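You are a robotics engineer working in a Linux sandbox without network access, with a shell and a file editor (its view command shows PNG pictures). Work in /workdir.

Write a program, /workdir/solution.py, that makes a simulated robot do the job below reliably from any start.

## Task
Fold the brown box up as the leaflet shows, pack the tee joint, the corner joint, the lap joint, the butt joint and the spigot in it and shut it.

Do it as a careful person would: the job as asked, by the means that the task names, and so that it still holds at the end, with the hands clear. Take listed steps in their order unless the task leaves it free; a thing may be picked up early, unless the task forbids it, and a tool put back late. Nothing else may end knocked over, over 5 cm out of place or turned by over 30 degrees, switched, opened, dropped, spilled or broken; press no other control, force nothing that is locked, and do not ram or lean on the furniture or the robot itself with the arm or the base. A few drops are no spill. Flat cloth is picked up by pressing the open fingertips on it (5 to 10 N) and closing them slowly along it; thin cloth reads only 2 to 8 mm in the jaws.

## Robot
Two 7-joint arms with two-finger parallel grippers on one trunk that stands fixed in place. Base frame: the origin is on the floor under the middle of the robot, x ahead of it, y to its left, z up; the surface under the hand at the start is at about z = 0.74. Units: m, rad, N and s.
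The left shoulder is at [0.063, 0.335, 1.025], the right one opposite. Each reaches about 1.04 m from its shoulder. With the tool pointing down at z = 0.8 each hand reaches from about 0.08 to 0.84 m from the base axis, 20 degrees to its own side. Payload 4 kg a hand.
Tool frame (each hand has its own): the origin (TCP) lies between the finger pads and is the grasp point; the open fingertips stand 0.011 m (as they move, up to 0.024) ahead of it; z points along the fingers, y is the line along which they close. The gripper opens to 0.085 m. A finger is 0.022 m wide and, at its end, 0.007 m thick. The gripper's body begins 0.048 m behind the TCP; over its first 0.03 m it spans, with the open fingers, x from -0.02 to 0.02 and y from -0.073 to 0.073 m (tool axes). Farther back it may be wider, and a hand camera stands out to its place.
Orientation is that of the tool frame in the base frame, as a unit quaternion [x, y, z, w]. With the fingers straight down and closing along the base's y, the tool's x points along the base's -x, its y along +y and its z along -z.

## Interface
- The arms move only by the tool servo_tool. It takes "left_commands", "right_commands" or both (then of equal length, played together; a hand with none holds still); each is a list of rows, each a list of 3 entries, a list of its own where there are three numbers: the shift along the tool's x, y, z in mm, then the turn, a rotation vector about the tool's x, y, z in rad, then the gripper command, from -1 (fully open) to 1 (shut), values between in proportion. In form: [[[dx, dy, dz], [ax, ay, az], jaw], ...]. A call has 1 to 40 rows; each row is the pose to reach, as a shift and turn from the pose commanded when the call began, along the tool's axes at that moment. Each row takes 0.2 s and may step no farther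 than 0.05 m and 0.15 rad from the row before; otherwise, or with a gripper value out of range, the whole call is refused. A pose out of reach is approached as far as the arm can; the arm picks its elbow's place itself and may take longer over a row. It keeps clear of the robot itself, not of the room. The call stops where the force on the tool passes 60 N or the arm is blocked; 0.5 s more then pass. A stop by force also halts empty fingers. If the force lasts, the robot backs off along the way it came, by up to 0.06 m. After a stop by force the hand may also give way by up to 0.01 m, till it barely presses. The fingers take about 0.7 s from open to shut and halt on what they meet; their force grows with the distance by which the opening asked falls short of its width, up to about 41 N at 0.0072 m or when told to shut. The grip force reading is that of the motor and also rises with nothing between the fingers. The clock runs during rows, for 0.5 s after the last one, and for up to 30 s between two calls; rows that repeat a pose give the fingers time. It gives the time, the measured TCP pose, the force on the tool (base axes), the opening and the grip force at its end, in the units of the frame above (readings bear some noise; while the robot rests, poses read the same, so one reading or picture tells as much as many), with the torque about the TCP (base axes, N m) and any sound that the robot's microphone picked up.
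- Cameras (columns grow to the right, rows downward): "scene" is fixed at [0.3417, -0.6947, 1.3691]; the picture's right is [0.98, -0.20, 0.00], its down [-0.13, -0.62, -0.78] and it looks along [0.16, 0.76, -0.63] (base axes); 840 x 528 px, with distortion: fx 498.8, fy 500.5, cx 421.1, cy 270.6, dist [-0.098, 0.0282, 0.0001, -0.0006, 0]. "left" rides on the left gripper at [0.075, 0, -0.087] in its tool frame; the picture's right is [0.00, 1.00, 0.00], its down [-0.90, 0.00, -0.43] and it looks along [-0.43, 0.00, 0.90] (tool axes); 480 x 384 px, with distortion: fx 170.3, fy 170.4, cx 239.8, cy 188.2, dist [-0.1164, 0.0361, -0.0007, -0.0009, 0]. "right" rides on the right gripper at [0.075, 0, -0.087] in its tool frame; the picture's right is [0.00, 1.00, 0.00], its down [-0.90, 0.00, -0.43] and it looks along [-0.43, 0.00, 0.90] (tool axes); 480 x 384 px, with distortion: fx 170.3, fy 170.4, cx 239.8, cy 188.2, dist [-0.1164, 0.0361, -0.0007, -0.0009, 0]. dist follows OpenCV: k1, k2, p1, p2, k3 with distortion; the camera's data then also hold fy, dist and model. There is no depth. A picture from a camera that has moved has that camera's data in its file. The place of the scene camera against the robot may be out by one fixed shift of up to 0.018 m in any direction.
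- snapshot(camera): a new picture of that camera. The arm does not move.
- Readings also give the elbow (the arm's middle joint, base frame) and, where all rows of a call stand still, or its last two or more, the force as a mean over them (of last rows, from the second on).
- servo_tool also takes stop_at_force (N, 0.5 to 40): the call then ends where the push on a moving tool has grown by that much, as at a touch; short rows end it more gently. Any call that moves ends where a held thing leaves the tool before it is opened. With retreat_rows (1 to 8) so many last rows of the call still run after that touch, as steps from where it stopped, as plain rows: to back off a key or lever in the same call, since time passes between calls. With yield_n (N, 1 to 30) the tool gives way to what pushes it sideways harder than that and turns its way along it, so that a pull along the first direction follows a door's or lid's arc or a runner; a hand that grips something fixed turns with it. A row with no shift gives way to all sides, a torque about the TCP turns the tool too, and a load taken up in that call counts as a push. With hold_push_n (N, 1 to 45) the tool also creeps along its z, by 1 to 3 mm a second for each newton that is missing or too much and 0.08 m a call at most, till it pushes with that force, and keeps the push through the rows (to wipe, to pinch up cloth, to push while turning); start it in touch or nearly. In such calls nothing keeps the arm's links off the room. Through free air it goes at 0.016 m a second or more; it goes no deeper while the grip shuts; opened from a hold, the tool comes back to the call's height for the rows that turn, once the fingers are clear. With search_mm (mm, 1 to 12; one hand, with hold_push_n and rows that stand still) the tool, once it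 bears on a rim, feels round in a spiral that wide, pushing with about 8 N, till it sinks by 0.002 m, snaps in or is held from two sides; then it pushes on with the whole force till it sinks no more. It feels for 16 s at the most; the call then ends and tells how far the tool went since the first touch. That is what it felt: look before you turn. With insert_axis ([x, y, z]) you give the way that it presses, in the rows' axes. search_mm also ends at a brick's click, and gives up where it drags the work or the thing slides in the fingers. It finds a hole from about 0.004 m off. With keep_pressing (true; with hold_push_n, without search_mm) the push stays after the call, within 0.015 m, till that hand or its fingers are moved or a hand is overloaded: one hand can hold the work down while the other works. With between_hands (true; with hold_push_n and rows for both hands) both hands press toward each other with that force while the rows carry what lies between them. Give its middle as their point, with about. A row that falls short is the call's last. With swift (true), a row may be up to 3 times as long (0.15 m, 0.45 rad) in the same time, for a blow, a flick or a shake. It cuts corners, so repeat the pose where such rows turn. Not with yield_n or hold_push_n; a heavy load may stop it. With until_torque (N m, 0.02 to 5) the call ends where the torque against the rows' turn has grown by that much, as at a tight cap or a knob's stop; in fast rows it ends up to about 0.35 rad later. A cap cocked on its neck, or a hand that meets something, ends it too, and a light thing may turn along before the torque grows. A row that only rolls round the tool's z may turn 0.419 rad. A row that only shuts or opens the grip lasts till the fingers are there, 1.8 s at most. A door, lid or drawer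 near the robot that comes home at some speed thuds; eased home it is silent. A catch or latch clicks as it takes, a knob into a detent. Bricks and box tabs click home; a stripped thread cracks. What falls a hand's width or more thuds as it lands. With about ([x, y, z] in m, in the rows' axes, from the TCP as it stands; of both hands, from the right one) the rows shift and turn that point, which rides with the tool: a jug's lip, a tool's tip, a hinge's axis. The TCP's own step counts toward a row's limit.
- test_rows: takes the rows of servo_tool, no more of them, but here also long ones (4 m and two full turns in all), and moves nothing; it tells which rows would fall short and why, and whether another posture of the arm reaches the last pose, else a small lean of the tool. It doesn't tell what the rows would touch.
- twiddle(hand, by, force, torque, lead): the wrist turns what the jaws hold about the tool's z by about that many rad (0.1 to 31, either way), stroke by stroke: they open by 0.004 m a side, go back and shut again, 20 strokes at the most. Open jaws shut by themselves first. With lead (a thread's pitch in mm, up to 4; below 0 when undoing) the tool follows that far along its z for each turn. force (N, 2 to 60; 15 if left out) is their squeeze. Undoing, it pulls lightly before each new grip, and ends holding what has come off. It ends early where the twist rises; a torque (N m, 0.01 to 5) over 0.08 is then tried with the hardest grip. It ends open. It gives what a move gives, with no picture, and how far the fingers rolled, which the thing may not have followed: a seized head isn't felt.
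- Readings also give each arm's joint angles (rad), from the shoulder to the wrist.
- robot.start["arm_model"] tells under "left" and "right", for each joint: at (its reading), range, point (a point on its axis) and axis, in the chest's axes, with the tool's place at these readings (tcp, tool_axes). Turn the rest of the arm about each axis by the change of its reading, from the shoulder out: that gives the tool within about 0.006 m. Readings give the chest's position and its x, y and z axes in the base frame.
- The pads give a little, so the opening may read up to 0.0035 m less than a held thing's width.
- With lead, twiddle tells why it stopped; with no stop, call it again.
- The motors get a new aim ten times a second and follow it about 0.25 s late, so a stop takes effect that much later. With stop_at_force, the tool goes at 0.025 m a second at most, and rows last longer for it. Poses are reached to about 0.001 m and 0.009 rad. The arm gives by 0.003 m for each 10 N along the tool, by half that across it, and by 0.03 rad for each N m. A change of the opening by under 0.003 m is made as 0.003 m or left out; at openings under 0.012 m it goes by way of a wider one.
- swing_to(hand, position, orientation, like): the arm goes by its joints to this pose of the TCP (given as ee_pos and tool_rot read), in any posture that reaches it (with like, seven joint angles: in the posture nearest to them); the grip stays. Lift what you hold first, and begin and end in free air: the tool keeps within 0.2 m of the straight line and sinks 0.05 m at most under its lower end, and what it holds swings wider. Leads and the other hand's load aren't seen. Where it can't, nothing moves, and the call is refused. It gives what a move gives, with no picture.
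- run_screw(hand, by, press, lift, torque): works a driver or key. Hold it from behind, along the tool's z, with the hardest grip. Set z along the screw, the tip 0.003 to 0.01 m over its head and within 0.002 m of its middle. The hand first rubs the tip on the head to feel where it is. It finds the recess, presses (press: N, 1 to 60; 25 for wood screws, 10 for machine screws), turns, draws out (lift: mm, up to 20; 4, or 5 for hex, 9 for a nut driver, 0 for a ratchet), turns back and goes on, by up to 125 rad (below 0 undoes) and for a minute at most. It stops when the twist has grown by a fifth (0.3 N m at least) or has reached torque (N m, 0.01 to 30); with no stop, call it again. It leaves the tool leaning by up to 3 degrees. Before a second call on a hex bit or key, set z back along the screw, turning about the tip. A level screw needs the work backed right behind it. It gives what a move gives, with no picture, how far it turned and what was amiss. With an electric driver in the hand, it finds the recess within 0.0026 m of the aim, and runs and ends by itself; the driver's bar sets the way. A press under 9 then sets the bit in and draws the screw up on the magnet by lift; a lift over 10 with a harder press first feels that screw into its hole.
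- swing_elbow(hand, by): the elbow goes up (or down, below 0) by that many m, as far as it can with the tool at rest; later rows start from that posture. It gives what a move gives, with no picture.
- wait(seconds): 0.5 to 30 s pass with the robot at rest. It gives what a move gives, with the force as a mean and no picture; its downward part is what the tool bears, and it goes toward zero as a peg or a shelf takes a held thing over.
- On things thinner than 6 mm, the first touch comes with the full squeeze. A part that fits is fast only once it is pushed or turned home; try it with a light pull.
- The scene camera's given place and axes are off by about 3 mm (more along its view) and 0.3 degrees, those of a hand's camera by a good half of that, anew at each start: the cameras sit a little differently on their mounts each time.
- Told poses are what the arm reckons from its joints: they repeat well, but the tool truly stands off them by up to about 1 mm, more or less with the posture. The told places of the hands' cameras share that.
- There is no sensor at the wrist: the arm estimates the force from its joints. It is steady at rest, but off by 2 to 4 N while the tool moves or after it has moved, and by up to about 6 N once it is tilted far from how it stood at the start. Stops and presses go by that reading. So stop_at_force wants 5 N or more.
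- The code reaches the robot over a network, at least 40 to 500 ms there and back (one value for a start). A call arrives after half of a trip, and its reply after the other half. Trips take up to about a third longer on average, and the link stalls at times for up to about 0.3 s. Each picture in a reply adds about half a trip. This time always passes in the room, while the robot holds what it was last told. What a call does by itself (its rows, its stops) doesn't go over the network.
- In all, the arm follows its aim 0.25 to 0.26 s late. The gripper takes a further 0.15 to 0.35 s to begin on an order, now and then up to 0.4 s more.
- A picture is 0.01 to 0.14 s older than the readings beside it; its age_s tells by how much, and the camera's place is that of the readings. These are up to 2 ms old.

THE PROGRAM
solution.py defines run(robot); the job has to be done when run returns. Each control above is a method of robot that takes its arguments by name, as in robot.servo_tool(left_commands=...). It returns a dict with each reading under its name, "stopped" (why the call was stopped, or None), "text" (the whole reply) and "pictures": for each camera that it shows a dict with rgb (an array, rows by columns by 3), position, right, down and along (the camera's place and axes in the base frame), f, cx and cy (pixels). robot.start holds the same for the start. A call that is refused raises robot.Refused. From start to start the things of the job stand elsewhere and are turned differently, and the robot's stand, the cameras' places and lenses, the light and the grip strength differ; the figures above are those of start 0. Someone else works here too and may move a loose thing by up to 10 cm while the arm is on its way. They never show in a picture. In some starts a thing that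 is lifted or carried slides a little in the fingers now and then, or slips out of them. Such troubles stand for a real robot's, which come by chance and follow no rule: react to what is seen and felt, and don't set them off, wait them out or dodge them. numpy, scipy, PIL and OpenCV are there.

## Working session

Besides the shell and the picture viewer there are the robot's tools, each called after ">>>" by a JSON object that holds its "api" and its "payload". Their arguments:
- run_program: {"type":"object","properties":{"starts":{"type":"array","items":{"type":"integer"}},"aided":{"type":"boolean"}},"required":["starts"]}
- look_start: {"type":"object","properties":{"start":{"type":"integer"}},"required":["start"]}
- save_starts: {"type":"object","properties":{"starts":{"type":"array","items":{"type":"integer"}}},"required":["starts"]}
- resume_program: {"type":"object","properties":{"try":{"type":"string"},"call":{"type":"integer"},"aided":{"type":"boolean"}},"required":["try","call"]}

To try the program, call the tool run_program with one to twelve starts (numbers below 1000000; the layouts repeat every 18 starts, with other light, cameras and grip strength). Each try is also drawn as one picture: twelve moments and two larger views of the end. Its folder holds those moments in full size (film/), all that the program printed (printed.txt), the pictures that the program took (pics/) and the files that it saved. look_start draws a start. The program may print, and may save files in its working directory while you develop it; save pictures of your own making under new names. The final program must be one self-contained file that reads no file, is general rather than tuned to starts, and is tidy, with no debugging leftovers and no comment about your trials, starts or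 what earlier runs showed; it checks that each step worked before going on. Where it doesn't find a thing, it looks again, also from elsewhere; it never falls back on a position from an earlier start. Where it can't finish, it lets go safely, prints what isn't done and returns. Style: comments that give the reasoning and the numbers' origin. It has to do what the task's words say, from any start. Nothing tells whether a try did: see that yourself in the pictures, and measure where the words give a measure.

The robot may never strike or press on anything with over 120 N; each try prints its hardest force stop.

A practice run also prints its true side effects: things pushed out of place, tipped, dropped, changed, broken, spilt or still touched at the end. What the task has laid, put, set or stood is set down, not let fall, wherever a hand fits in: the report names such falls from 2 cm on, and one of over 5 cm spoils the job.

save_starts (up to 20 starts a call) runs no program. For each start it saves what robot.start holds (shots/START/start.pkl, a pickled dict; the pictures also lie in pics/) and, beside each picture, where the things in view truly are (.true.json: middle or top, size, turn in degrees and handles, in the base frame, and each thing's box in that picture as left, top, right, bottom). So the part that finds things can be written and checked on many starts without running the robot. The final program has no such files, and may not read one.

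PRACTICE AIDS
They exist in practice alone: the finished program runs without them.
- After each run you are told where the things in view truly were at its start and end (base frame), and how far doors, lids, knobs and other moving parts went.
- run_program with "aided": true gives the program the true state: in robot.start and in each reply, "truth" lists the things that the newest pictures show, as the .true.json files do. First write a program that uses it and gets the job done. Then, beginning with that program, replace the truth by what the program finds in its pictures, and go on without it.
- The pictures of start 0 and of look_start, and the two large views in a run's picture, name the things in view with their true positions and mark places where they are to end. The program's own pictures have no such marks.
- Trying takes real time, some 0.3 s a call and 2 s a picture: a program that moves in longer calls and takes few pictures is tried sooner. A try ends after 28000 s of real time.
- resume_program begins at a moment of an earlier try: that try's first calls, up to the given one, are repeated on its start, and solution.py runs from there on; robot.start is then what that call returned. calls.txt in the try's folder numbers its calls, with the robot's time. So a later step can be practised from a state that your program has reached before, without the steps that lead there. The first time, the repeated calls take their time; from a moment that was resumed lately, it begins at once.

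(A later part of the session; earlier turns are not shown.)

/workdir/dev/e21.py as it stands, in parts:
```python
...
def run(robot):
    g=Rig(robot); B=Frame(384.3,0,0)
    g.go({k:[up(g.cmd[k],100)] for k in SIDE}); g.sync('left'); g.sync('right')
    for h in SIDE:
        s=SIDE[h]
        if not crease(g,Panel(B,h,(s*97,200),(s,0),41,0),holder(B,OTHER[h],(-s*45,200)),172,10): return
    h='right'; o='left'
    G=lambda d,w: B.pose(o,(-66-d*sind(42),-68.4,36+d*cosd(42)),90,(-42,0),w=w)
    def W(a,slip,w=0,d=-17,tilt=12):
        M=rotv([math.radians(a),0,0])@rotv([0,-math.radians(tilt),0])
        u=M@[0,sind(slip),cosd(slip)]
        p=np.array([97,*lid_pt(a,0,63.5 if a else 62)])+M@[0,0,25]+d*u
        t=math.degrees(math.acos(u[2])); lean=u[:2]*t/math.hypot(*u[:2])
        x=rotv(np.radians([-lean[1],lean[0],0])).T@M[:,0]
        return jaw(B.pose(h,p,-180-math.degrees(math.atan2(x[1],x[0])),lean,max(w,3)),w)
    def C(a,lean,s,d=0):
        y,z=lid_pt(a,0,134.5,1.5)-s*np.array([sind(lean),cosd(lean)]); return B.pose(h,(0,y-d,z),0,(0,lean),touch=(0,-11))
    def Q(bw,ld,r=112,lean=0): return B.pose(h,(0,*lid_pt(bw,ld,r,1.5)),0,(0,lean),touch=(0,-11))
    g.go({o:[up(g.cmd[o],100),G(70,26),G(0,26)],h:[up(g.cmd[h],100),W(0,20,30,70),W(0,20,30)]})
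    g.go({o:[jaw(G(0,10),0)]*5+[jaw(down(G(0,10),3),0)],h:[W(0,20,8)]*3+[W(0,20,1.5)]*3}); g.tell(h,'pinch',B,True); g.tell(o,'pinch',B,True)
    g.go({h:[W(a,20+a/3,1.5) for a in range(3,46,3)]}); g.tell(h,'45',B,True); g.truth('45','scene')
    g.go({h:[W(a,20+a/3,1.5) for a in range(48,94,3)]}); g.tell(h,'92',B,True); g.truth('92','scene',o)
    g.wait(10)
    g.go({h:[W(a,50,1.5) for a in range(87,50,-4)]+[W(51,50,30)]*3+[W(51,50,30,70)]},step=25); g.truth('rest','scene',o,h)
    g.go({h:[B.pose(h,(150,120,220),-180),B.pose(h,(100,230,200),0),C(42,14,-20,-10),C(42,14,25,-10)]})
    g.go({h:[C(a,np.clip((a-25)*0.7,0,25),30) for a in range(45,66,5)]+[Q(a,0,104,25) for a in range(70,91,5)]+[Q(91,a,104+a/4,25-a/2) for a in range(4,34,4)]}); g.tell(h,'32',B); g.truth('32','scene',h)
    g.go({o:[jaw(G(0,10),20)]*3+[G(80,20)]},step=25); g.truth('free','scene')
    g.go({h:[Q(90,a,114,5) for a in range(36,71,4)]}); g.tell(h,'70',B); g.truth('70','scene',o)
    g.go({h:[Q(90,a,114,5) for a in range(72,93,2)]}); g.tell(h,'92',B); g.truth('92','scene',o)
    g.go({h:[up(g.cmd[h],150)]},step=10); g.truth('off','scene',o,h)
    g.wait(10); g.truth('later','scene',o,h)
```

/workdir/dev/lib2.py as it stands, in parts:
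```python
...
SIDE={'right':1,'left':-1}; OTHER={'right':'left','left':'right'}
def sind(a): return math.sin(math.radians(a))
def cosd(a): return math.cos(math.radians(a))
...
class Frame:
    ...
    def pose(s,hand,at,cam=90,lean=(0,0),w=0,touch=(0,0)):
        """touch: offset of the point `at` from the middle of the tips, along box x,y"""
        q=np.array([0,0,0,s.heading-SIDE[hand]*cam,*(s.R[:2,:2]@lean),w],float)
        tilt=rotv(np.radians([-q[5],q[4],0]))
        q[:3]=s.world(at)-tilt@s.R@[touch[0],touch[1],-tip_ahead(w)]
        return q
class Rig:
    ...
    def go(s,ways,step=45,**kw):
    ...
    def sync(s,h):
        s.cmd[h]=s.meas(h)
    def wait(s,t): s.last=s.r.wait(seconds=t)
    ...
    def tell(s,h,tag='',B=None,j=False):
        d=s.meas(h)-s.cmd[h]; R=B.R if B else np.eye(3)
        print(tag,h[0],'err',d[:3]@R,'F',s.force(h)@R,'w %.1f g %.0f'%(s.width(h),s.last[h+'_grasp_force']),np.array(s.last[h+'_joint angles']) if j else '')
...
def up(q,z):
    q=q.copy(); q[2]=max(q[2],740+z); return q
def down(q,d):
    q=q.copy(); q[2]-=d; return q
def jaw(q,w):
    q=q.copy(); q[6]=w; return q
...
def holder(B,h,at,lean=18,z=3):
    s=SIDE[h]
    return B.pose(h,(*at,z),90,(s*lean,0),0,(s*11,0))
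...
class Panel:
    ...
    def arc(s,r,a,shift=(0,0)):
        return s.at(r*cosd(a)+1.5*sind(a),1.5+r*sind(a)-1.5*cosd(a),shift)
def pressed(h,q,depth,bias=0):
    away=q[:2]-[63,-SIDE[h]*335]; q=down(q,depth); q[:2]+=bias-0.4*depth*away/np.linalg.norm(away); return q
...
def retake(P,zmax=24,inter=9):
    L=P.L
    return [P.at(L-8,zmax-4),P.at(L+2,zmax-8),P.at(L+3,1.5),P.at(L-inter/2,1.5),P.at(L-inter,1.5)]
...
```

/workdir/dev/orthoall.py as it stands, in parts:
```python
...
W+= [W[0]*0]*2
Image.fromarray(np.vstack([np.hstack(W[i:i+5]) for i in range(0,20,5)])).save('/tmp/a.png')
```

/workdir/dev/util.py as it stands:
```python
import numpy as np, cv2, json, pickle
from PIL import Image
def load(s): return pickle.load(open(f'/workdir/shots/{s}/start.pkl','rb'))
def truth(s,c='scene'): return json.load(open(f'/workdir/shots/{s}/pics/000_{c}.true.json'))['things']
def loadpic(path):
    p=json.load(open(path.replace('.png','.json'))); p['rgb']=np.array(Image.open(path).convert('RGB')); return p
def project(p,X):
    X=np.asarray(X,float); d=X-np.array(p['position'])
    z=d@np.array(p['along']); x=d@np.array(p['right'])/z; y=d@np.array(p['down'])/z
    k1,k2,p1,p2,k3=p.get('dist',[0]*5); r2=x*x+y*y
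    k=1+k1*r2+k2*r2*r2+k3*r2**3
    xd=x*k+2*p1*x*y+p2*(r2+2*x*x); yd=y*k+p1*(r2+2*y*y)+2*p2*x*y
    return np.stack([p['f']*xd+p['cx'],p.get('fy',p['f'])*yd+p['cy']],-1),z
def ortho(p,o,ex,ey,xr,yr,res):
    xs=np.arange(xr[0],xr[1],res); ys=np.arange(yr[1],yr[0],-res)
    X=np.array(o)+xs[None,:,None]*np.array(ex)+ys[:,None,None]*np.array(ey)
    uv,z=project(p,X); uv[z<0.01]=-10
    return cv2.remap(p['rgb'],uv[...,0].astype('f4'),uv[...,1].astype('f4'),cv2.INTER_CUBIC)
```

```bash
cd /workdir/dev; python3 - <<'EOF'
from util import *
ims=[]
for f in ('141_right','153_right','170_left'):
    p=loadpic(f'/workdir/runs/034_start0/pics/{f}.png'); print(f,p['position'])
p=loadpic('/workdir/shots/0/pics/000_right.png')
import math
b=json.load(open('poses.json'))['0'] if isinstance(json.load(open('poses.json')),dict) else json.load(open('poses.json'))[0]
print(b)
ex=np.array([math.cos(b[3]),math.sin(b[3]),0]); ey=np.array([-ex[1],ex[0],0])
for c in ('right','scene'):
    p=loadpic(f'/workdir/shots/0/pics/000_{c}.png')
    im=ortho(p,[b[0],b[1],0.743],ex,ey,(0.05,0.17),(0.05,0.31),0.00033)
    for y in range(60,310,20):
        r=int((310-y)/0.33); cv2.line(im,(0,r),(15,r),(255,255,0),1); cv2.putText(im,str(y),(16,r+4),0,0.4,(255,255,0),1)
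    for x in range(60,170,20):
        r=int((x-50)/0.33); cv2.line(im,(r,0),(r,15),(255,255,0),1); cv2.putText(im,str(x),(r-10,28),0,0.4,(255,255,0),1)
    ims.append(im)
Image.fromarray(np.hstack(ims)).save('/tmp/a.png')
for t in truth(0,'right'): print(t)
EOF
```

```text
141_right [0.426, -0.2269, 0.981]
153_right [0.6611, -0.1006, 0.9109]
170_left [0.6594, 0.1353, 0.8512]
[0.466, 0.001, 0.741, -1.3236069308294145]
{'name': 'brown box', 'centre': [0.466, 0.001, 0.741], 'size': [0.203, 0.143, 0.003], 'yaw': -76.0, 'tilt': 0, 'foot_top_z': [0.74, 0.743], 'box': [250, 55, 375, 169]}
{'name': 'tee joint', 'centre': [0.466, 0.426, 0.75], 'size': [0.04, 0.04, 0.02], 'yaw': 27.0, 'tilt': 0, 'foot_top_z': [0.74, 0.76]}
{'name': 'brown box inside', 'top': [0.468, 0.001, 0.743], 'size': [0.176, 0.106], 'yaw': -76.0}
{'name': 'corner joint', 'centre': [0.557, 0.215, 0.75], 'size': [0.04, 0.032, 0.02], 'yaw': -56.0, 'tilt': 0, 'foot_top_z': [0.74, 0.76], 'box': [391, 156, 421, 181]}
{'name': 'lap joint', 'centre': [0.472, 0.324, 0.748], 'size': [0.04, 0.048, 0.016], 'yaw': 4.0, 'tilt': 0, 'foot_top_z': [0.74, 0.756], 'box': [459, 108, 501, 137]}
{'name': 'butt joint', 'centre': [0.445, -0.354, 0.747], 'size': [0.032, 0.05, 0.015], 'yaw': -83.0, 'tilt': 0, 'foot_top_z': [0.74, 0.755], 'box': [98, 89, 133, 124]}
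{'name': 'spigot', 'centre': [0.453, -0.209, 0.75], 'size': [0.038, 0.038, 0.02], 'yaw': -157.0, 'tilt': 0, 'foot_top_z': [0.74, 0.76], 'box': [181, 93, 212, 123]}
{'name': 'brown box right side', 'centre': [0.497, -0.121, 0.741], 'moves': 'turns', 'axis': [-0.97, -0.25, 0.0], 'pivot': [0.491, -0.098, 0.741], 'now': 0.0, 'shut_open': [90.0, 0.0], 'box': [223, 91, 266, 171]}
{'name': 'brown box right back ear', 'centre': [0.589, -0.097, 0.741], 'handles': [[0.608, -0.088, 0.741]], 'moves': 'turns', 'axis': [0.25, -0.97, 0.0], 'pivot': [0.563, -0.105, 0.741], 'now': 0.0, 'shut_open': [90.0, 0.0], 'box': [244, 165, 270, 194]}
{'name': 'brown box right front ear', 'centre': [0.402, -0.145, 0.741], 'handles': [[0.379, -0.146, 0.741]], 'moves': 'turns', 'axis': [-0.25, 0.97, 0.0], 'pivot': [0.431, -0.138, 0.741], 'now': -0.0, 'shut_open': [90.0, 0.0], 'box': [218, 52, 249, 98]}
{'name': 'brown box back wall', 'centre': [0.559, 0.024, 0.741], 'moves': 'turns', 'axis': [0.25, -0.97, 0.0], 'pivot': [0.535, 0.018, 0.741], 'now': -0.0, 'shut_open': [90.0, 0.0], 'box': [267, 142, 367, 188]}
{'name': 'brown box right lid wing', 'centre': [0.678, -0.064, 0.741], 'handles': [[0.692, -0.075, 0.741]], 'moves': 'turns', 'axis': [-0.97, -0.25, 0.0], 'pivot': [0.67, -0.048, 0.741], 'now': 0.0, 'shut_open': [90.0, 0.0], 'box': [259, 190, 281, 233]}
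{'name': 'brown box front wall', 'centre': [0.373, -0.023, 0.741], 'moves': 'turns', 'axis': [-0.25, 0.97, 0.0], 'pivot': [0.397, -0.017, 0.741], 'now': -0.0, 'shut_open': [90.0, 0.0], 'box': [243, 18, 376, 94]}
{'name': 'brown box wall top', 'centre': [0.347, -0.029, 0.741], 'moves': 'turns', 'axis': [-0.25, 0.97, 0.0], 'pivot': [0.35, -0.029, 0.741], 'now': -0.0, 'shut_open': [90.0, 0.0], 'box': [245, 14, 373, 61]}
{'name': 'brown box lid', 'centre': [0.647, 0.046, 0.741], 'moves': 'turns', 'axis': [0.25, -0.97, 0.0], 'pivot': [0.582, 0.03, 0.741], 'now': -0.0, 'shut_open': [90.0, 0.0], 'box': [272, 166, 363, 236]}
{'name': 'brown box inner wall', 'centre': [0.321, -0.036, 0.741], 'handles': [[0.305, -0.04, 0.741]], 'moves': 'turns', 'axis': [-0.25, 0.97, 0.0], 'pivot': [0.343, -0.03, 0.741], 'now': -0.0, 'shut_open': [90.0, 0.0], 'box': [239, -15, 377, 56]}
```

View /tmp/a.png

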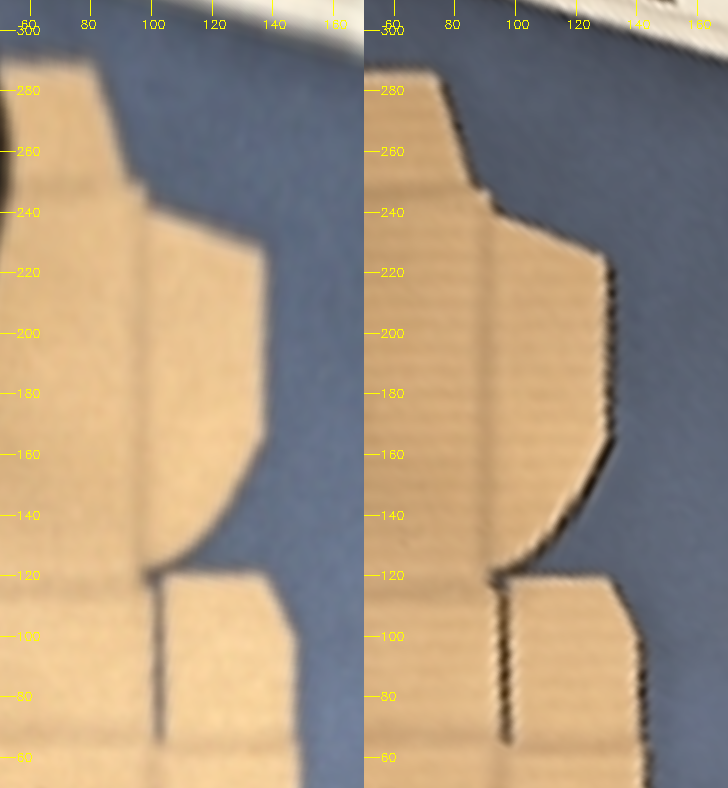

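```bash
cd /workdir/dev; python3 - <<'EOF'
s=open('e21.py').read()
s=s.replace("""    g.go({k:[up(g.cmd[k],100)] for k in SIDE}); g.sync('left'); g.sync('right')
""","""    h='right'; o='left'
    P=Panel(B,h,(25,252.7),(0,1),39,90)
    g.cmd[h]=retake(P,22,8)[2]; g.cmd[o]=pressed(o,holder(B,o,(-30,195),22),20,P.B.R[:2,:2]@P.u*4)
    g.go({h:retake(P,22,8)[3:]+[P.arc(31,a) for a in range(7,50,7)]+[P.arc(31,a) for a in range(60,116,11)]}); g.tell(h,'top',B); g.truth('top',h)
    g.go({h:[P.arc(32,a) for a in range(100,50,-20)]+[P.arc(34,40),P.arc(65,40)]}); g.truth('rest',h)
""").replace("172,10","158,8")
s=s[:s.index("    g.go({h:[B.pose(h,(150,120,220),-180)")].replace("tilt=12","tilt=5")
open('e24.py','w').write(s)
EOF
cat lib2.py e24.py > ../solution.py
```

```text
(no output)
```

>>> {"api": "resume_program", "payload": {"try": "034_start0", "call": 113, "aided": true}}

```text
start 0: the program ran to its end; ended at 325 s after 30 calls; force stops 0; side effects: sample box front is still touched; sample box inner is still touched; picture: runs/046_start0/film.png
truly, at the start (base frame, m): brown box middle [0.466, 0.001, 0.741], turned -76.0 degrees; tee joint middle [0.466, 0.426, 0.75], turned 27.0 degrees; brown box inside top [0.468, 0.001, 0.743], turned -76.0 degrees; corner joint middle [0.557, 0.215, 0.75], turned -56.0 degrees; lap joint middle [0.472, 0.324, 0.748], turned 4.0 degrees; butt joint middle [0.445, -0.354, 0.747], turned -83.0 degrees; spigot middle [0.453, -0.209, 0.75], turned -157.0 degrees; brown box right side middle [0.497, -0.121, 0.741], turned to 0.0 degrees (shut 90.0, open 0.0); brown box right back ear middle [0.589, -0.097, 0.741], turned to 0.0 degrees (shut 90.0, open 0.0); brown box right front ear middle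 [0.402, -0.145, 0.741], turned to -0.0 degrees (shut 90.0, open 0.0); brown box back wall middle [0.559, 0.024, 0.741], turned to -0.0 degrees (shut 90.0, open 0.0); brown box right lid wing middle [0.678, -0.064, 0.741], turned to 0.0 degrees (shut 90.0, open 0.0); brown box front wall middle [0.373, -0.023, 0.741], turned to -0.0 degrees (shut 90.0, open 0.0); brown box wall top middle [0.347, -0.029, 0.741], turned to -0.0 degrees (shut 90.0, open 0.0); brown box lid middle [0.647, 0.046, 0.741], turned to -0.0 degrees (shut 90.0, open 0.0); brown box inner wall middle [0.321, -0.036, 0.741], turned to -0.0 degrees (shut 90.0, open 0.0)
truly, at the end (base frame, m): brown box middle [0.383, 0.001, 0.742], turned -90.0 degrees; tee joint middle [0.466, 0.426, 0.75], turned 27.0 degrees; brown box inside top [0.385, 0.001, 0.743], turned -90.0 degrees; corner joint middle [0.6, 0.33, 0.75], turned -56.0 degrees; lap joint middle [0.472, 0.324, 0.748], turned 4.0 degrees; butt joint middle [0.445, -0.354, 0.747], turned -83.0 degrees; spigot middle [0.56, -0.33, 0.75], turned -157.0 degrees; brown box left front ear middle [0.315, 0.073, 0.765], turned to 89.6 degrees (shut 90.0, open 0.0); brown box left side middle [0.384, 0.101, 0.766], turned to 91.5 degrees (shut 90.0, open 0.0); brown box wall top middle [0.315, 0.001, 0.79], turned to 89.4 degrees (shut 90.0, open 0.0); brown box inner wall middle [0.318, 0.001, 0.766], turned to 91.1 degrees (shut 90.0, open 0.0); brown box front wall middle [0.312, 0.001, 0.766], turned to 90.0 degrees (shut 90.0, open 0.0); brown box right lid wing middle [0.528, -0.096, 0.835], turned to 94.0 degrees (shut 90.0, open 0.0); brown box lid flap middle [0.586, 0.0, 0.884], turned to 52.8 degrees (shut 90.0, open 0.0); brown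 box left back ear middle [0.452, 0.074, 0.765], turned to 89.0 degrees (shut 90.0, open 0.0); brown box lid middle [0.539, 0.0, 0.82], turned to -0.7 degrees (shut 90.0, open 0.0)
truly, parts that move: brown box right side turns from 90 (shut) to 0 (open) degrees: 0 at the start, -0.1 to 155.5 on the way, 91.5 at the end; brown box right back ear turns from 90 (shut) to 0 (open) degrees: 0 at the start, -61.4 to 172 on the way, 91.7 at the end; brown box right front ear turns from 90 (shut) to 0 (open) degrees: -0 at the start, -61.5 to 172 on the way, 89.6 at the end; brown box back wall turns from 90 (shut) to 0 (open) degrees: -0 at the start, -0.1 to 43.6 on the way, 43.5 at the end; brown box right lid wing turns from 90 (shut) to 0 (open) degrees: 0 at the start, 0 to 158.2 on the way, 94 at the end; brown box front wall turns from 90 (shut) to 0 (open) degrees: -0 at the start, -0.1 to 90.7 on the way, 90 at the end; brown box wall top turns from 90 (shut) to 0 (open) degrees: -0 at the start, -0 to 95 on the way, 89.4 at the end; brown box lid turns from 90 (shut) to 0 (open) degrees: -0 at the start, -9.9 to 0.1 on the way, -0.7 at the end
top r err [0.7 2.3 1. ] F [-0.4  6.   0. ] w 40.5 g 2 
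top t=238 [0.384, 0.0, 0.742] -90.0  lidflap=106 lbe=88 rbe=92 ls=92 rs=92
rest t=240 [0.384, 0.0, 0.742] -90.0  lidflap=53 lbe=88 rbe=92 ls=92 rs=92
push r err [12.   1.8  0.7] F [15.3  0.1  5.8] w 42.0 g 8 
lifted r err [10.5  1.9  0.5] F [13.7  0.7  3.3] w 41.7 g 6 
hold l err [ 0.6  6.5 17.2] F [-4.7 -1.9 27.7] w 0.0 g 31 
158 r err [0.1 1.  2.1] F [-0.3  1.4  5.2] w 39.9 g 0 
rest t=264 [0.384, 0.0, 0.742] -90.0  rlidwing=94 lidflap=53 lbe=88 rbe=92 ls=92 rs=92
push l err [-9.6  1.7  1.6] F [-16.3  -3.9   8.7] w 42.0 g 8 
lifted l err [-9.5  1.9 -0.8] F [-12.7  -3.    2.6] w 41.7 g 7 
hold r err [ 0.9  6.2 16.2] F [ 3.9 -1.2 25.1] w 0.0 g 31 
158 l err [1.7 0.4 1. ] F [-1.8 -1.4  6.4] w 39.9 g 1 
rest t=288 [0.384, 0.0, 0.742] -90.0  rlidwing=94 llidwing=96 lidflap=53 rbe=92 lbe=88 ls=92 rs=92
pinch r err [ 0.3  1.1 -0.5] F [-1.3  2.2 -0.2] w 3.3 g 36 [ 0.1  1.3 -0.8  0.8  0.6  1.6  2.4]
pinch l err [-0.1  0.8  2.2] F [-0.2 -0.4  8.7] w 9.6 g 40 [-0.6  1.1 -1.1  2.5 -0.8 -0.3 -0.8]
45 r err [4.8 4.5 0.9] F [ 3.5  8.9 -2. ] w 2.7 g 36 [ 0.1  0.8 -0.8  1.7  0.9  0.9  1.8]
45 t=304 [0.38, -0.001, 0.746] -92.0 2 rlidwing=94 ls=92 wt=90.6 iw=90.0 fw=90.5 lid=-10 rbe=92 lidflap=53 bw=42.0
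92 r err [4.  4.8 5.8] F [ 5.4  6.7 11. ] w 2.7 g 35 [ 0.7  0.6 -0.5  2.3  1.7  1.   0.4]
92 t=308 [0.379, -0.001, 0.741] -92.0  rlidwing=94 ls=92 wt=89.6 iw=91.0 fw=90.4 lid=-7 rbe=92 rs=92 lidflap=53 lfe=90
rest t=324 [0.383, 0.001, 0.742] -90.0  lfe=90 ls=92 wt=89.4 iw=91.1 fw=90.0 rlidwing=94 lidflap=53 lbe=89 bw=43.5
```

```bash
cd /workdir; tail -3 runs/046_start0/calls.txt; cd dev; cat > e25.py <<'EOF'
def lid_pt(bw,ld,r,off=0):
    y=71.7+48*cosd(bw)+r*cosd(bw+ld)+off*sind(bw+ld); z=1.5+48*sind(bw)+r*sind(bw+ld)-off*cosd(bw+ld)
    return np.array([y,z])
def run(robot):
    g=Rig(robot); B=Frame(383.5,0.5,0)
    h='right'; o='left'
    G=lambda d,w: B.pose(o,(-66-d*sind(42),-68.4,36+d*cosd(42)),90,(-42,0),w=w)
    g.cmd[o]=jaw(down(G(0,10),3),0)
    def C(a,lean,s,d=0):
        y,z=lid_pt(a,0,134.5,1.5)-s*np.array([sind(lean),cosd(lean)]); return B.pose(h,(30,y-d,z),0,(0,lean),touch=(0,-11))
    def Q(bw,ld,r=112,lean=0,side=0): return B.pose(h,(30,*lid_pt(bw,ld,r,1.5)),0,(side,lean),touch=(0,-11))
    def Fl(ld,fl,push=0,sink=0,r=23):
        a=90+ld+fl; y,z=lid_pt(90,ld,133)+r*np.array([cosd(a),sind(a)])+1.5*np.array([sind(a),-cosd(a)])
        return B.pose(o,(-20,y+push,z-sink),90,(-12,-8),85,(0,-42.5))
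    K=lambda y,z: B.pose(h,(-20,y,z),0,(5,15),touch=(0,-11))
    g.go({h:[B.pose(h,(170,120,200),-180),B.pose(h,(160,215,150),0),C(42,4,25,-14)]})
    g.go({h:[C(a,np.clip((a-40)*1.0,4,25),30) for a in range(42,66,4)]+[Q(a,0,104,25) for a in range(70,91,5)]+[Q(91,a,104+a/8,25-a/2.5,a*0.45) for a in range(4,49,4)]}); g.tell(h,'48',B); g.tell(o,'48',B); g.truth('48','scene')
    g.go({o:[jaw(G(0,10),16)]*3+[G(70,16),B.pose(o,(-150,-50,160),90,(-20,-8),85),Fl(48,53,0,-15)]},step=30); g.tell(o,'hover',B,True); g.truth('hover','scene')
    g.go({o:[Fl(48,53),Fl(52,56,0,1),Fl(56,58,0,1),Fl(60,60,0,1)]},step=8); g.tell(o,'over',B); g.tell(h,'over',B); g.truth('over','scene')
    g.go({h:[Q(91,48,80,10,20)+[0,0,15,0,0,0,0],K(90,110),K(90,42),K(73,42)]},step=25); g.tell(h,'back',B,True); g.truth('back','scene')
    g.go({o:[Fl(61,68,1,1),Fl(62,76,3,2),Fl(63,84,5,2),Fl(64,92,7,3),Fl(66,100,8,3),Fl(69,106,9,3)],h:[K(73-d,42) for d in (1,3,5,7,8,9)]}); g.tell(o,'bent',B); g.tell(h,'bent',B); g.truth('bent','scene')
    g.go({o:[Fl(a,106,9,3-(a-69)/6) for a in range(70,80)]}); g.tell(o,'in',B); g.tell(h,'in',B); g.truth('in','scene')
    g.go({o:[Fl(79,106,4,1),Fl(79,106,-2,0),Fl(79,106,-12,-2),Fl(79,106,-15,-50)],h:[K(68,42),K(70,42)]}); g.truth('let go','scene')
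    T=lambda z: B.pose(o,(-20,-45,z),90,(-8,-5))
    g.go({o:[T(110),T(95),T(80),T(51),T(44)]},step=8); g.tell(o,'home',B); g.truth('home','scene',o)
    g.go({o:[T(60),T(160)],h:[K(85,42),K(100,160)]},step=15); g.truth('off','scene',o,h)
    g.wait(20); g.truth('later','scene',o,h)
EOF
cat lib2.py e25.py > ../solution.py
```

```text
141 324.1 s snapshot
142 324.3 s snapshot
143 324.5 s snapshot
```

>>> {"api": "resume_program", "payload": {"try": "046_start0", "call": 143, "aided": true}}

```text
start 0: the program ran to its end; ended at 381 s after 26 calls; force stops 0; side effects: sample box lid is still touched; sample box flap is still touched; picture: runs/047_start0/film.png
truly, at the start (base frame, m): brown box middle [0.466, 0.001, 0.741], turned -76.0 degrees; tee joint middle [0.466, 0.426, 0.75], turned 27.0 degrees; brown box inside top [0.468, 0.001, 0.743], turned -76.0 degrees; corner joint middle [0.557, 0.215, 0.75], turned -56.0 degrees; lap joint middle [0.472, 0.324, 0.748], turned 4.0 degrees; butt joint middle [0.445, -0.354, 0.747], turned -83.0 degrees; spigot middle [0.453, -0.209, 0.75], turned -157.0 degrees; brown box right side middle [0.497, -0.121, 0.741], turned to 0.0 degrees (shut 90.0, open 0.0); brown box right back ear middle [0.589, -0.097, 0.741], turned to 0.0 degrees (shut 90.0, open 0.0); brown box right front ear middle [0.402, -0.145, 0.741], turned to -0.0 degrees (shut 90.0, open 0.0); brown box back wall middle [0.559, 0.024, 0.741], turned to -0.0 degrees (shut 90.0, open 0.0); brown box right lid wing middle [0.678, -0.064, 0.741], turned to 0.0 degrees (shut 90.0, open 0.0); brown box front wall middle [0.373, -0.023, 0.741], turned to -0.0 degrees (shut 90.0, open 0.0); brown box wall top middle [0.347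, -0.029, 0.741], turned to -0.0 degrees (shut 90.0, open 0.0); brown box lid middle [0.647, 0.046, 0.741], turned to -0.0 degrees (shut 90.0, open 0.0); brown box inner wall middle [0.321, -0.036, 0.741], turned to -0.0 degrees (shut 90.0, open 0.0)
truly, at the end (base frame, m): brown box middle [0.263, -0.012, 0.754], turned -89.0 degrees; tee joint middle [0.466, 0.426, 0.75], turned 27.0 degrees; brown box inside top [0.264, -0.012, 0.756], turned -89.0 degrees; corner joint middle [0.6, 0.33, 0.75], turned -56.0 degrees; lap joint middle [0.472, 0.324, 0.748], turned 4.0 degrees; butt joint middle [0.445, -0.354, 0.747], turned -83.0 degrees; spigot middle [0.56, -0.33, 0.75], turned -157.0 degrees; brown box lid middle [0.345, -0.006, 0.906], turned to 32.8 degrees (shut 90.0, open 0.0); brown box lid flap middle [0.331, -0.004, 0.958], turned to 134.1 degrees (shut 90.0, open 0.0); brown box left lid wing middle [0.326, 0.089, 0.905], turned to 95.7 degrees (shut 90.0, open 0.0); brown box back wall middle [0.332, -0.009, 0.819], turned to 18.5 degrees (shut 90.0, open 0.0); brown box left back ear middle [0.301, 0.064, 0.813], turned to 89.1 degrees (shut 90.0, open 0.0); brown box right lid wing middle [0.328, -0.102, 0.912], turned to 93.9 degrees (shut 90.0, open 0.0); brown box right back ear middle [0.302, -0.083, 0.817], turned to 92.1 degrees (shut 90.0, open 0.0); brown box left side middle [0.247, 0.089, 0.77], turned to 91.4 degrees (shut 90.0, open 0.0); brown box right side middle [0.249, -0.112, 0.776], turned to 91.4 degrees (shut 90.0, open 0.0)
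truly, parts that move: brown box right side turns from 90 (shut) to 0 (open) degrees: 0 at the start, 0 to 91.5 on the way, 91.4 at the end; brown box right back ear turns from 90 (shut) to 0 (open) degrees: 0 at the start, 0 to 92.2 on the way, 92.1 at the end; brown box right front ear turns from 90 (shut) to 0 (open) degrees: -0 at the start, -0 to 89.6 on the way, 89.6 at the end; brown box back wall turns from 90 (shut) to 0 (open) degrees: -0 at the start, -0.1 to 90.6 on the way, 18.5 at the end; brown box right lid wing turns from 90 (shut) to 0 (open) degrees: 0 at the start, 0 to 158.2 on the way, 93.9 at the end; brown box front wall turns from 90 (shut) to 0 (open) degrees: -0 at the start, -0 to 90.5 on the way, 89.4 at the end; brown box wall top turns from 90 (shut) to 0 (open) degrees: -0 at the start, -0 to 91.1 on the way, 87.7 at the end; brown box lid turns from 90 (shut) to 0 (open) degrees: -0 at the start, -9.9 to 98.7 on the way, 32.8 at the end
48 r err [-0.4  0.5  0.4] F [-1.6  3.6  2. ] w 0.0 g 33 
48 l err [0.5 0.6 1.9] F [ 0.2 -1.7  7.1] w 9.6 g 40 
48 t=336 [0.384, 0.0, 0.742] -91.0 1 lidflap=53 lid=48 ls=92 wt=89.4 llidwing=98 rlidwing=94 iw=91.2 fw=90.3 rs=92 lbe=90 rbe=92
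hover l err [ 0.7  1.7 -1.6] F [-1.3 -2.8 -0.5] w 85.2 g 0 [ 0.6  0.3 -0.1  2.  -0.   0.6 -2.3]
hover t=340 [0.382, -0.001, 0.742] -92.0  lidflap=53 lid=48 rlidwing=94 llidwing=96 wt=87.8 rs=92 rbe=92 bw=90.5 iw=91.4 rfe=90 fw=89.4
over l err [ 0.9  1.5 -0.5] F [ 1.4 -2.1  2.3] w 85.2 g 0 
over r err [-0.  -0.1 -0.1] F [-1.5  1.2  0.4] w 0.0 g 33 
over t=342 [0.382, -0.001, 0.741] -92.0  lidflap=64 lid=61 wt=87.8 llidwing=96 rlidwing=94 iw=91.4 fw=89.4 ls=92 rs=92 bw=90.5 rbe=92
back r err [ 0.2 -0.4 -0.5] F [-0.3  0.8 -0.5] w 0.0 g 33 [ 0.5  0.9 -0.2  1.3 -0.1  1.1 -0.6]
back t=345 [0.382, -0.001, 0.741] -92.0  bw=90.5 lidflap=63 lid=60 lbe=90 wt=87.8 llidwing=96 rbe=92 iw=91.4 fw=89.4
bent l err [ 1.1 -0.9 -0.8] F [ 1.1 -6.1  2.9] w 85.2 g 0 
bent r err [0.5 3.7 0.6] F [-1.   5.8  0. ] w 0.0 g 31 
bent t=347 [0.377, -0.002, 0.742] -91.0  lid=53 bw=88.5 lidflap=110 lbe=90 llidwing=96 wt=87.8 iw=91.4 fw=89.4 ls=92
in l err [1.4 0.4 9. ] F [ -4.6 -10.5  20.6] w 86.4 g 1 
in r err [1.3 6.7 0.4] F [-1.3 10.  -0.1] w 0.0 g 31 
in t=350 [0.376, -0.002, 0.741] -92.0  lid=65 bw=82.9 lidflap=108 lbe=89 llidwing=96 wt=87.8 iw=91.4 fw=89.4 ls=92
let go t=353 [0.367, 0.0, 0.757] -89.0 13 lid=54 bw=77.8 lidflap=97 lbe=89 llidwing=96 wt=87.8 rbe=91 iw=91.4 ls=92
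home l err [ 2.9  6.4 17.3] F [-6.3 -2.5 36. ] w 33.9 g 32 
home t=356 [0.248, -0.007, 0.746] -90.0 4 lid=99 lidflap=128 llidwing=96 lbe=91 bw=3.4 rbe=92 rlidwing=94 ls=92 wt=87.7
off t=359 [0.264, -0.01, 0.753] -90.0 39 lid=33 lidflap=134 llidwing=96 bw=18.5 lbe=89 rlidwing=94 rbe=92 ls=91 rs=92
later t=380 [0.263, -0.012, 0.754] -89.0 39 lid=33 lidflap=134 llidwing=96 bw=18.5 lbe=89 rlidwing=94 rbe=92 ls=91 rs=91
```

```bash
cd /workdir; ls runs/047_start0/pics | grep png | tr '\n' ' '; ls runs/047_start0/film; python3 - <<'EOF'
from PIL import Image
import glob
fs=sorted(glob.glob('/workdir/runs/047_start0/pics/*scene.png'))[:6]
W=Image.new('RGB',(1500,800))
for i,f in enumerate(fs):
    W.paste(Image.open(f).crop((260,200,510,400)).resize((500,400),Image.LANCZOS),(i%3*500,i//3*400))
W.save('/tmp/a.png')
EOF
```

```text
178_right.png 182_scene.png 184_scene.png 186_scene.png 188_scene.png 190_scene.png 192_scene.png 194_scene.png 196_scene.png 197_left.png 199_scene.png 200_left.png 201_right.png 204_scene.png 205_left.png 206_right.png 00_235s.png
01_262s.png
02_277s.png
03_319s.png
04_336s.png
05_340s.png
06_345s.png
07_347s.png
08_353s.png
09_359s.png
10_380s.png
11_381s.png
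```

View /tmp/a.png

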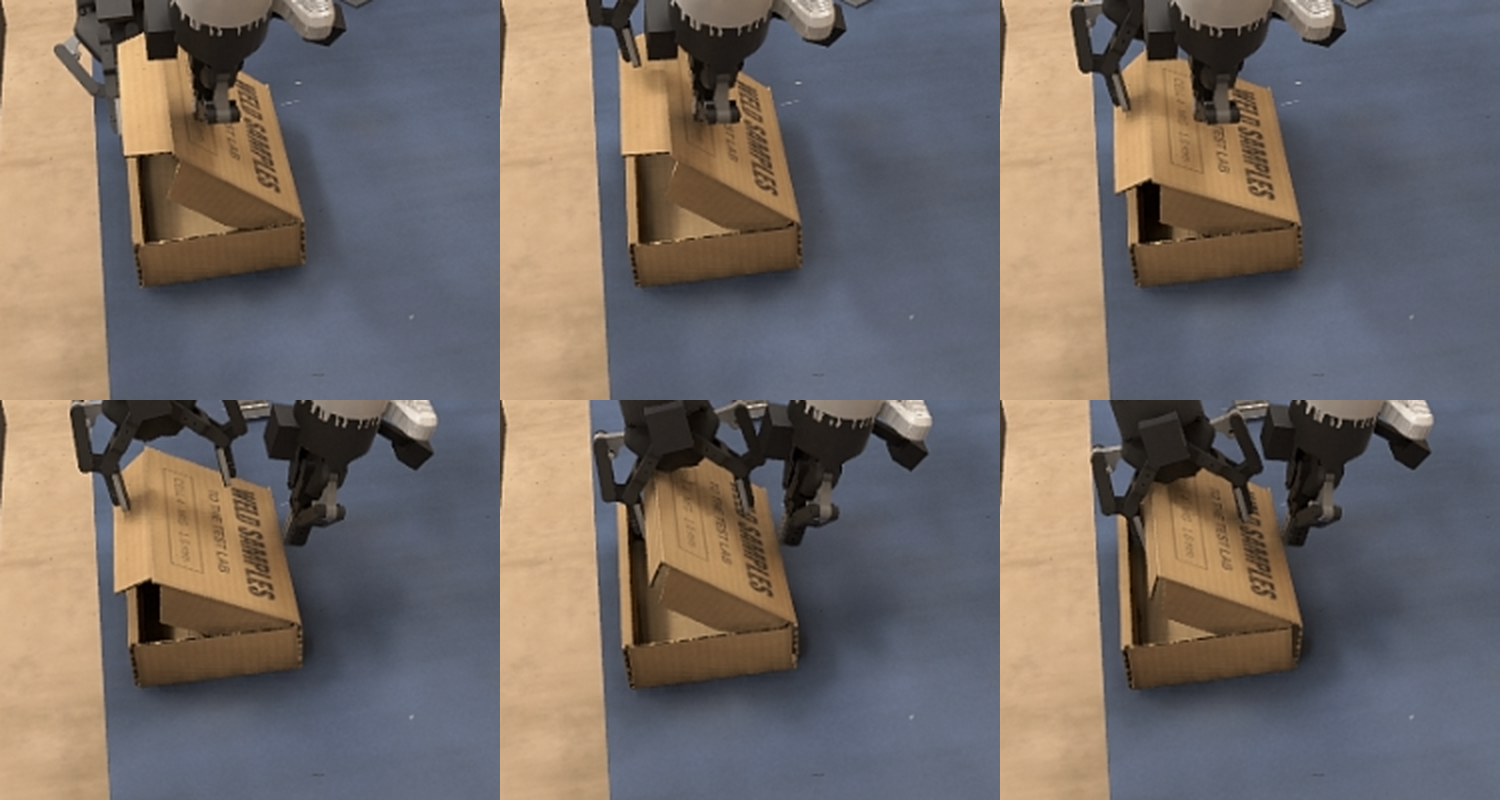

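```bash
cd /workdir; sed -n '143,152p' runs/047_start0/calls.txt | tr '\n' ';'; cd dev; cat > e26.py <<'EOF'
def lid_pt(bw,ld,r,off=0):
    y=71.7+48*cosd(bw)+r*cosd(bw+ld)+off*sind(bw+ld); z=1.5+48*sind(bw)+r*sind(bw+ld)-off*cosd(bw+ld)
    return np.array([y,z])
def run(robot):
    g=Rig(robot); B=Frame(382,-1,-1.5)
    h='right'; o='left'
    def Q(bw,ld,r=112,lean=0,side=0): return B.pose(h,(30,*lid_pt(bw,ld,r,1.5)),0,(side,lean),touch=(0,-11))
    def Fl(ld,fl,push=0,sink=0,r=23,w=62,gap=0):
        a=90+ld+fl; N=lid_pt(90,ld,133)+r*np.array([cosd(a),sind(a)])+1.5*np.array([sind(a),-cosd(a)])
        depth=r*sind(fl)-1.5*cosd(fl)+1.5+gap
        tilt=math.degrees(math.asin(depth/w))-(90-ld)
        return B.pose(o,(-20,N[0]+push,N[1]-sink),90,(-8,-tilt),w,(0,-w/2))
    K=lambda y,z: B.pose(h,(-15,y,z),0,(5,25),touch=(0,-11))
    g.go({o:[Fl(48,53,0,-12,gap=12)]})
    g.go({o:[Fl(48,53,gap=12),Fl(52,56,0,1,gap=9),Fl(56,58,0,1,gap=6),Fl(60,60,0,1,gap=3),Fl(64,62,0,1,gap=1)]},step=8); g.tell(o,'over',B); g.tell(h,'over',B); g.truth('over','scene')
    g.go({h:[Q(91,48,80,20,20)+[0,0,15,0,0,0,0],K(95,100),K(90,42),K(73,42)]},step=25); g.tell(h,'back',B,True); g.truth('back','scene')
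    for ld,fl,d in ((65,70,1),(66,78,2.5),(67,86,4),(68,94,5),(69,102,6)):
        g.go({o:[Fl(ld,fl,d,2)],h:[K(73-d,42)]}); g.tell(o,'bent',B); g.tell(h,'bent',B); g.truth('bent','scene')
    g.go({o:[Fl(a,103,6,2) for a in range(70,79)]}); g.tell(o,'in',B); g.tell(h,'in',B); g.truth('in','scene')
EOF
cat lib2.py e26.py > ../solution.py
```

```text
143 324.5 s snapshot;144 331.0 s servo_tool;145 336.2 s servo_tool;146 336.3 s snapshot;147 340.1 s servo_tool;148 340.2 s snapshot;149 342.5 s servo_tool;150 342.6 s snapshot;151 345.1 s servo_tool;152 345.3 s snapshot;
```

>>> {"api": "resume_program", "payload": {"try": "047_start0", "call": 148, "aided": true}}

```text
start 0: the program ran to its end; ended at 356 s after 17 calls; force stops 0; side effects: sample box back is still touched; sample box lid is still touched; sample box flap is still touched; picture: runs/048_start0/film.png
truly, at the start (base frame, m): brown box middle [0.466, 0.001, 0.741], turned -76.0 degrees; tee joint middle [0.466, 0.426, 0.75], turned 27.0 degrees; brown box inside top [0.468, 0.001, 0.743], turned -76.0 degrees; corner joint middle [0.557, 0.215, 0.75], turned -56.0 degrees; lap joint middle [0.472, 0.324, 0.748], turned 4.0 degrees; butt joint middle [0.445, -0.354, 0.747], turned -83.0 degrees; spigot middle [0.453, -0.209, 0.75], turned -157.0 degrees; brown box right side middle [0.497, -0.121, 0.741], turned to 0.0 degrees (shut 90.0, open 0.0); brown box right back ear middle [0.589, -0.097, 0.741], turned to 0.0 degrees (shut 90.0, open 0.0); brown box right front ear middle [0.402, -0.145, 0.741], turned to -0.0 degrees (shut 90.0, open 0.0); brown box back wall middle [0.559, 0.024, 0.741], turned to -0.0 degrees (shut 90.0, open 0.0); brown box right lid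 wing middle [0.678, -0.064, 0.741], turned to 0.0 degrees (shut 90.0, open 0.0); brown box front wall middle [0.373, -0.023, 0.741], turned to -0.0 degrees (shut 90.0, open 0.0); brown box wall top middle [0.347, -0.029, 0.741], turned to -0.0 degrees (shut 90.0, open 0.0); brown box lid middle [0.647, 0.046, 0.741], turned to -0.0 degrees (shut 90.0, open 0.0); brown box inner wall middle [0.321, -0.036, 0.741], turned to -0.0 degrees (shut 90.0, open 0.0)
truly, at the end (base frame, m): brown box middle [0.379, -0.002, 0.742], turned -92.0 degrees; tee joint middle [0.466, 0.426, 0.75], turned 27.0 degrees; lap joint middle [0.472, 0.324, 0.748], turned 4.0 degrees; butt joint middle [0.445, -0.354, 0.747], turned -83.0 degrees; spigot middle [0.56, -0.33, 0.75], turned -157.0 degrees; brown box lid flap middle [0.325, 0.0, 0.795], turned to 111.5 degrees (shut 90.0, open 0.0); brown box back wall middle [0.451, -0.006, 0.766], turned to 87.7 degrees (shut 90.0, open 0.0); brown box lid middle [0.387, -0.003, 0.802], turned to 81.5 degrees (shut 90.0, open 0.0); brown box wall top middle [0.31, 0.0, 0.79], turned to 87.7 degrees (shut 90.0, open 0.0); brown box inner wall middle [0.314, 0.0, 0.766], turned to 91.4 degrees (shut 90.0, open 0.0); brown box front wall middle [0.307, 0.001, 0.766], turned to 89.4 degrees (shut 90.0, open 0.0); brown box left back ear middle [0.45, 0.068, 0.765], turned to 89.5 degrees (shut 90.0, open 0.0); brown box left front ear middle [0.313, 0.072, 0.765], turned to 89.6 degrees (shut 90.0, open 0.0); brown box left side middle [0.383, 0.098, 0.766], turned to 91.5 degrees (shut 90.0, open 0.0); brown box right back ear middle [0.443, -0.079, 0.765], turned to 91.6 degrees (shut 90.0, open 0.0); brown box right lid wing middle [0.376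, -0.098, 0.785], turned to 93.9 degrees (shut 90.0, open 0.0)
truly, parts that move: brown box right side turns from 90 (shut) to 0 (open) degrees: 0 at the start, 0 to 91.5 on the way, 91.5 at the end; brown box right back ear turns from 90 (shut) to 0 (open) degrees: 0 at the start, 0 to 91.6 on the way, 91.6 at the end; brown box right front ear turns from 90 (shut) to 0 (open) degrees: -0 at the start, -0 to 89.6 on the way, 89.6 at the end; brown box back wall turns from 90 (shut) to 0 (open) degrees: -0 at the start, -0 to 90.5 on the way, 87.7 at the end; brown box right lid wing turns from 90 (shut) to 0 (open) degrees: 0 at the start, 0 to 94 on the way, 93.9 at the end; brown box front wall turns from 90 (shut) to 0 (open) degrees: -0 at the start, -0 to 90.3 on the way, 89.4 at the end; brown box wall top turns from 90 (shut) to 0 (open) degrees: -0 at the start, -0 to 89.4 on the way, 87.7 at the end; brown box lid turns from 90 (shut) to 0 (open) degrees: -0 at the start, -0.7 to 81.5 on the way, 81.5 at the end
over l err [ 2.  12.  16.1] F [-1.3 12.5 27.9] w 62.4 g 1 
over r err [  1.4 -12.7 -13.6] F [  0.7 -10.6 -24.8] w 0.0 g 33 
over t=344 [0.385, -0.002, 0.741] -93.0  lidflap=63 lid=58 rlidwing=94 wt=87.8 llidwing=96 iw=91.4 fw=89.4 lfe=90 rs=92 rfe=90 ls=92
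back r err [ 0.8  0.3 -0.3] F [-1.1  1.8  0.4] w 0.0 g 30 [ 0.4  1.  -0.2  1.1 -0.1  1.3 -0.5]
back t=348 [0.382, -0.002, 0.741] -92.0  lidflap=58 bw=90.5 lid=64 lbe=90 wt=87.8 iw=91.4 llidwing=96 fw=89.4 rbe=92
bent l err [-0.  -0.5  1. ] F [-0.5 -3.1  2.6] w 62.4 g 1 
bent r err [ 1.   0.6 -0.1] F [-0.8  3.  -0.2] w 0.0 g 31 
bent t=349 [0.382, -0.002, 0.741] -92.0  lidflap=70 bw=90.5 lid=65 wt=87.8 lbe=90 iw=91.4 llidwing=96 fw=89.4 rbe=92
bent l err [-0.6 -1.3  0.8] F [-0.7 -5.8  2.2] w 62.7 g 2 
bent r err [ 1.   1.8 -0.1] F [-0.8  3.7  0. ] w 0.0 g 31 
bent t=350 [0.381, -0.002, 0.741] -93.0  lidflap=80 bw=90.5 lid=66 wt=87.8 lbe=90 iw=91.4 llidwing=96 fw=89.4 lfe=90
bent l err [-0.7 -2.6  0.7] F [-0.1 -6.3  1.6] w 62.7 g 3 
bent r err [ 1.1  2.3 -0.1] F [-0.2  4.4 -0.5] w 0.0 g 31 
bent t=351 [0.381, -0.002, 0.741] -93.0  lidflap=92 bw=90.5 lid=67 wt=87.8 lbe=90 iw=91.4 llidwing=96 fw=89.4 lfe=90
bent l err [-1.  -2.7  0.2] F [-0.  -6.   3.1] w 62.7 g 3 
bent r err [ 1.1  3.  -0.1] F [-0.9  5.3 -0.4] w 0.0 g 31 
bent t=352 [0.38, -0.002, 0.741] -93.0  lidflap=103 bw=90.2 lid=69 wt=87.8 lbe=90 iw=91.4 llidwing=96 fw=89.4 lfe=90
bent l err [-0.3 -3.2  1. ] F [ 0.7 -9.5  4.4] w 63.3 g 4 
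bent r err [1.2 4.  0. ] F [-1.3  7.1 -0.2] w 0.0 g 31 
bent t=353 [0.38, -0.002, 0.741] -93.0  lidflap=111 bw=89.9 lid=70 wt=87.8 lbe=90 iw=91.4 llidwing=96 fw=89.4 lfe=90
in l err [-0.2 -3.2  0.4] F [ 1.  -6.9  2.7] w 63.3 g 4 
in r err [1.2 4.1 0. ] F [-1.2  7.9  0.1] w 0.0 g 31 
in t=356 [0.379, -0.002, 0.742] -92.0  lidflap=112 bw=87.7 lid=82 wt=87.7 iw=91.4 fw=89.4 lbe=90 lfe=90 llidwing=96
```

```bash
cd /workdir/dev; python3 - <<'EOF'
s=open('e26.py').read()
s=s[:s.index("    g.go({o:[Fl(48,53,0,-12")]
s+="""    g.cmd[o]=Fl(78,103,6,2); g.cmd[h]=K(67,42)
    g.go({o:[Fl(78,103,2,2),Fl(78,103,-3,2),Fl(78,103,-8,1)],h:[K(69,42),K(71,42)]}); g.tell(o,'slack',B); g.truth('slack','scene')
    g.go({o:[Fl(78,103,-8,-45)]},step=10); g.truth('let go','scene')
    T=lambda z: B.pose(o,(-15,-45,z),90,(-8,-5))
    g.go({o:[T(110),T(110),T(110),T(85),T(51),T(45)]},step=8); g.tell(o,'home',B); g.truth('home','scene',o)
    g.go({o:[T(60),T(200)],h:[K(85,42),K(100,200)]},step=15); g.truth('off','scene',o,h)
    g.wait(20); g.truth('later','scene',o,h)
"""
open('e27.py','w').write(s)
EOF
cat lib2.py e27.py > ../solution.py
```

```text
(no output)
```

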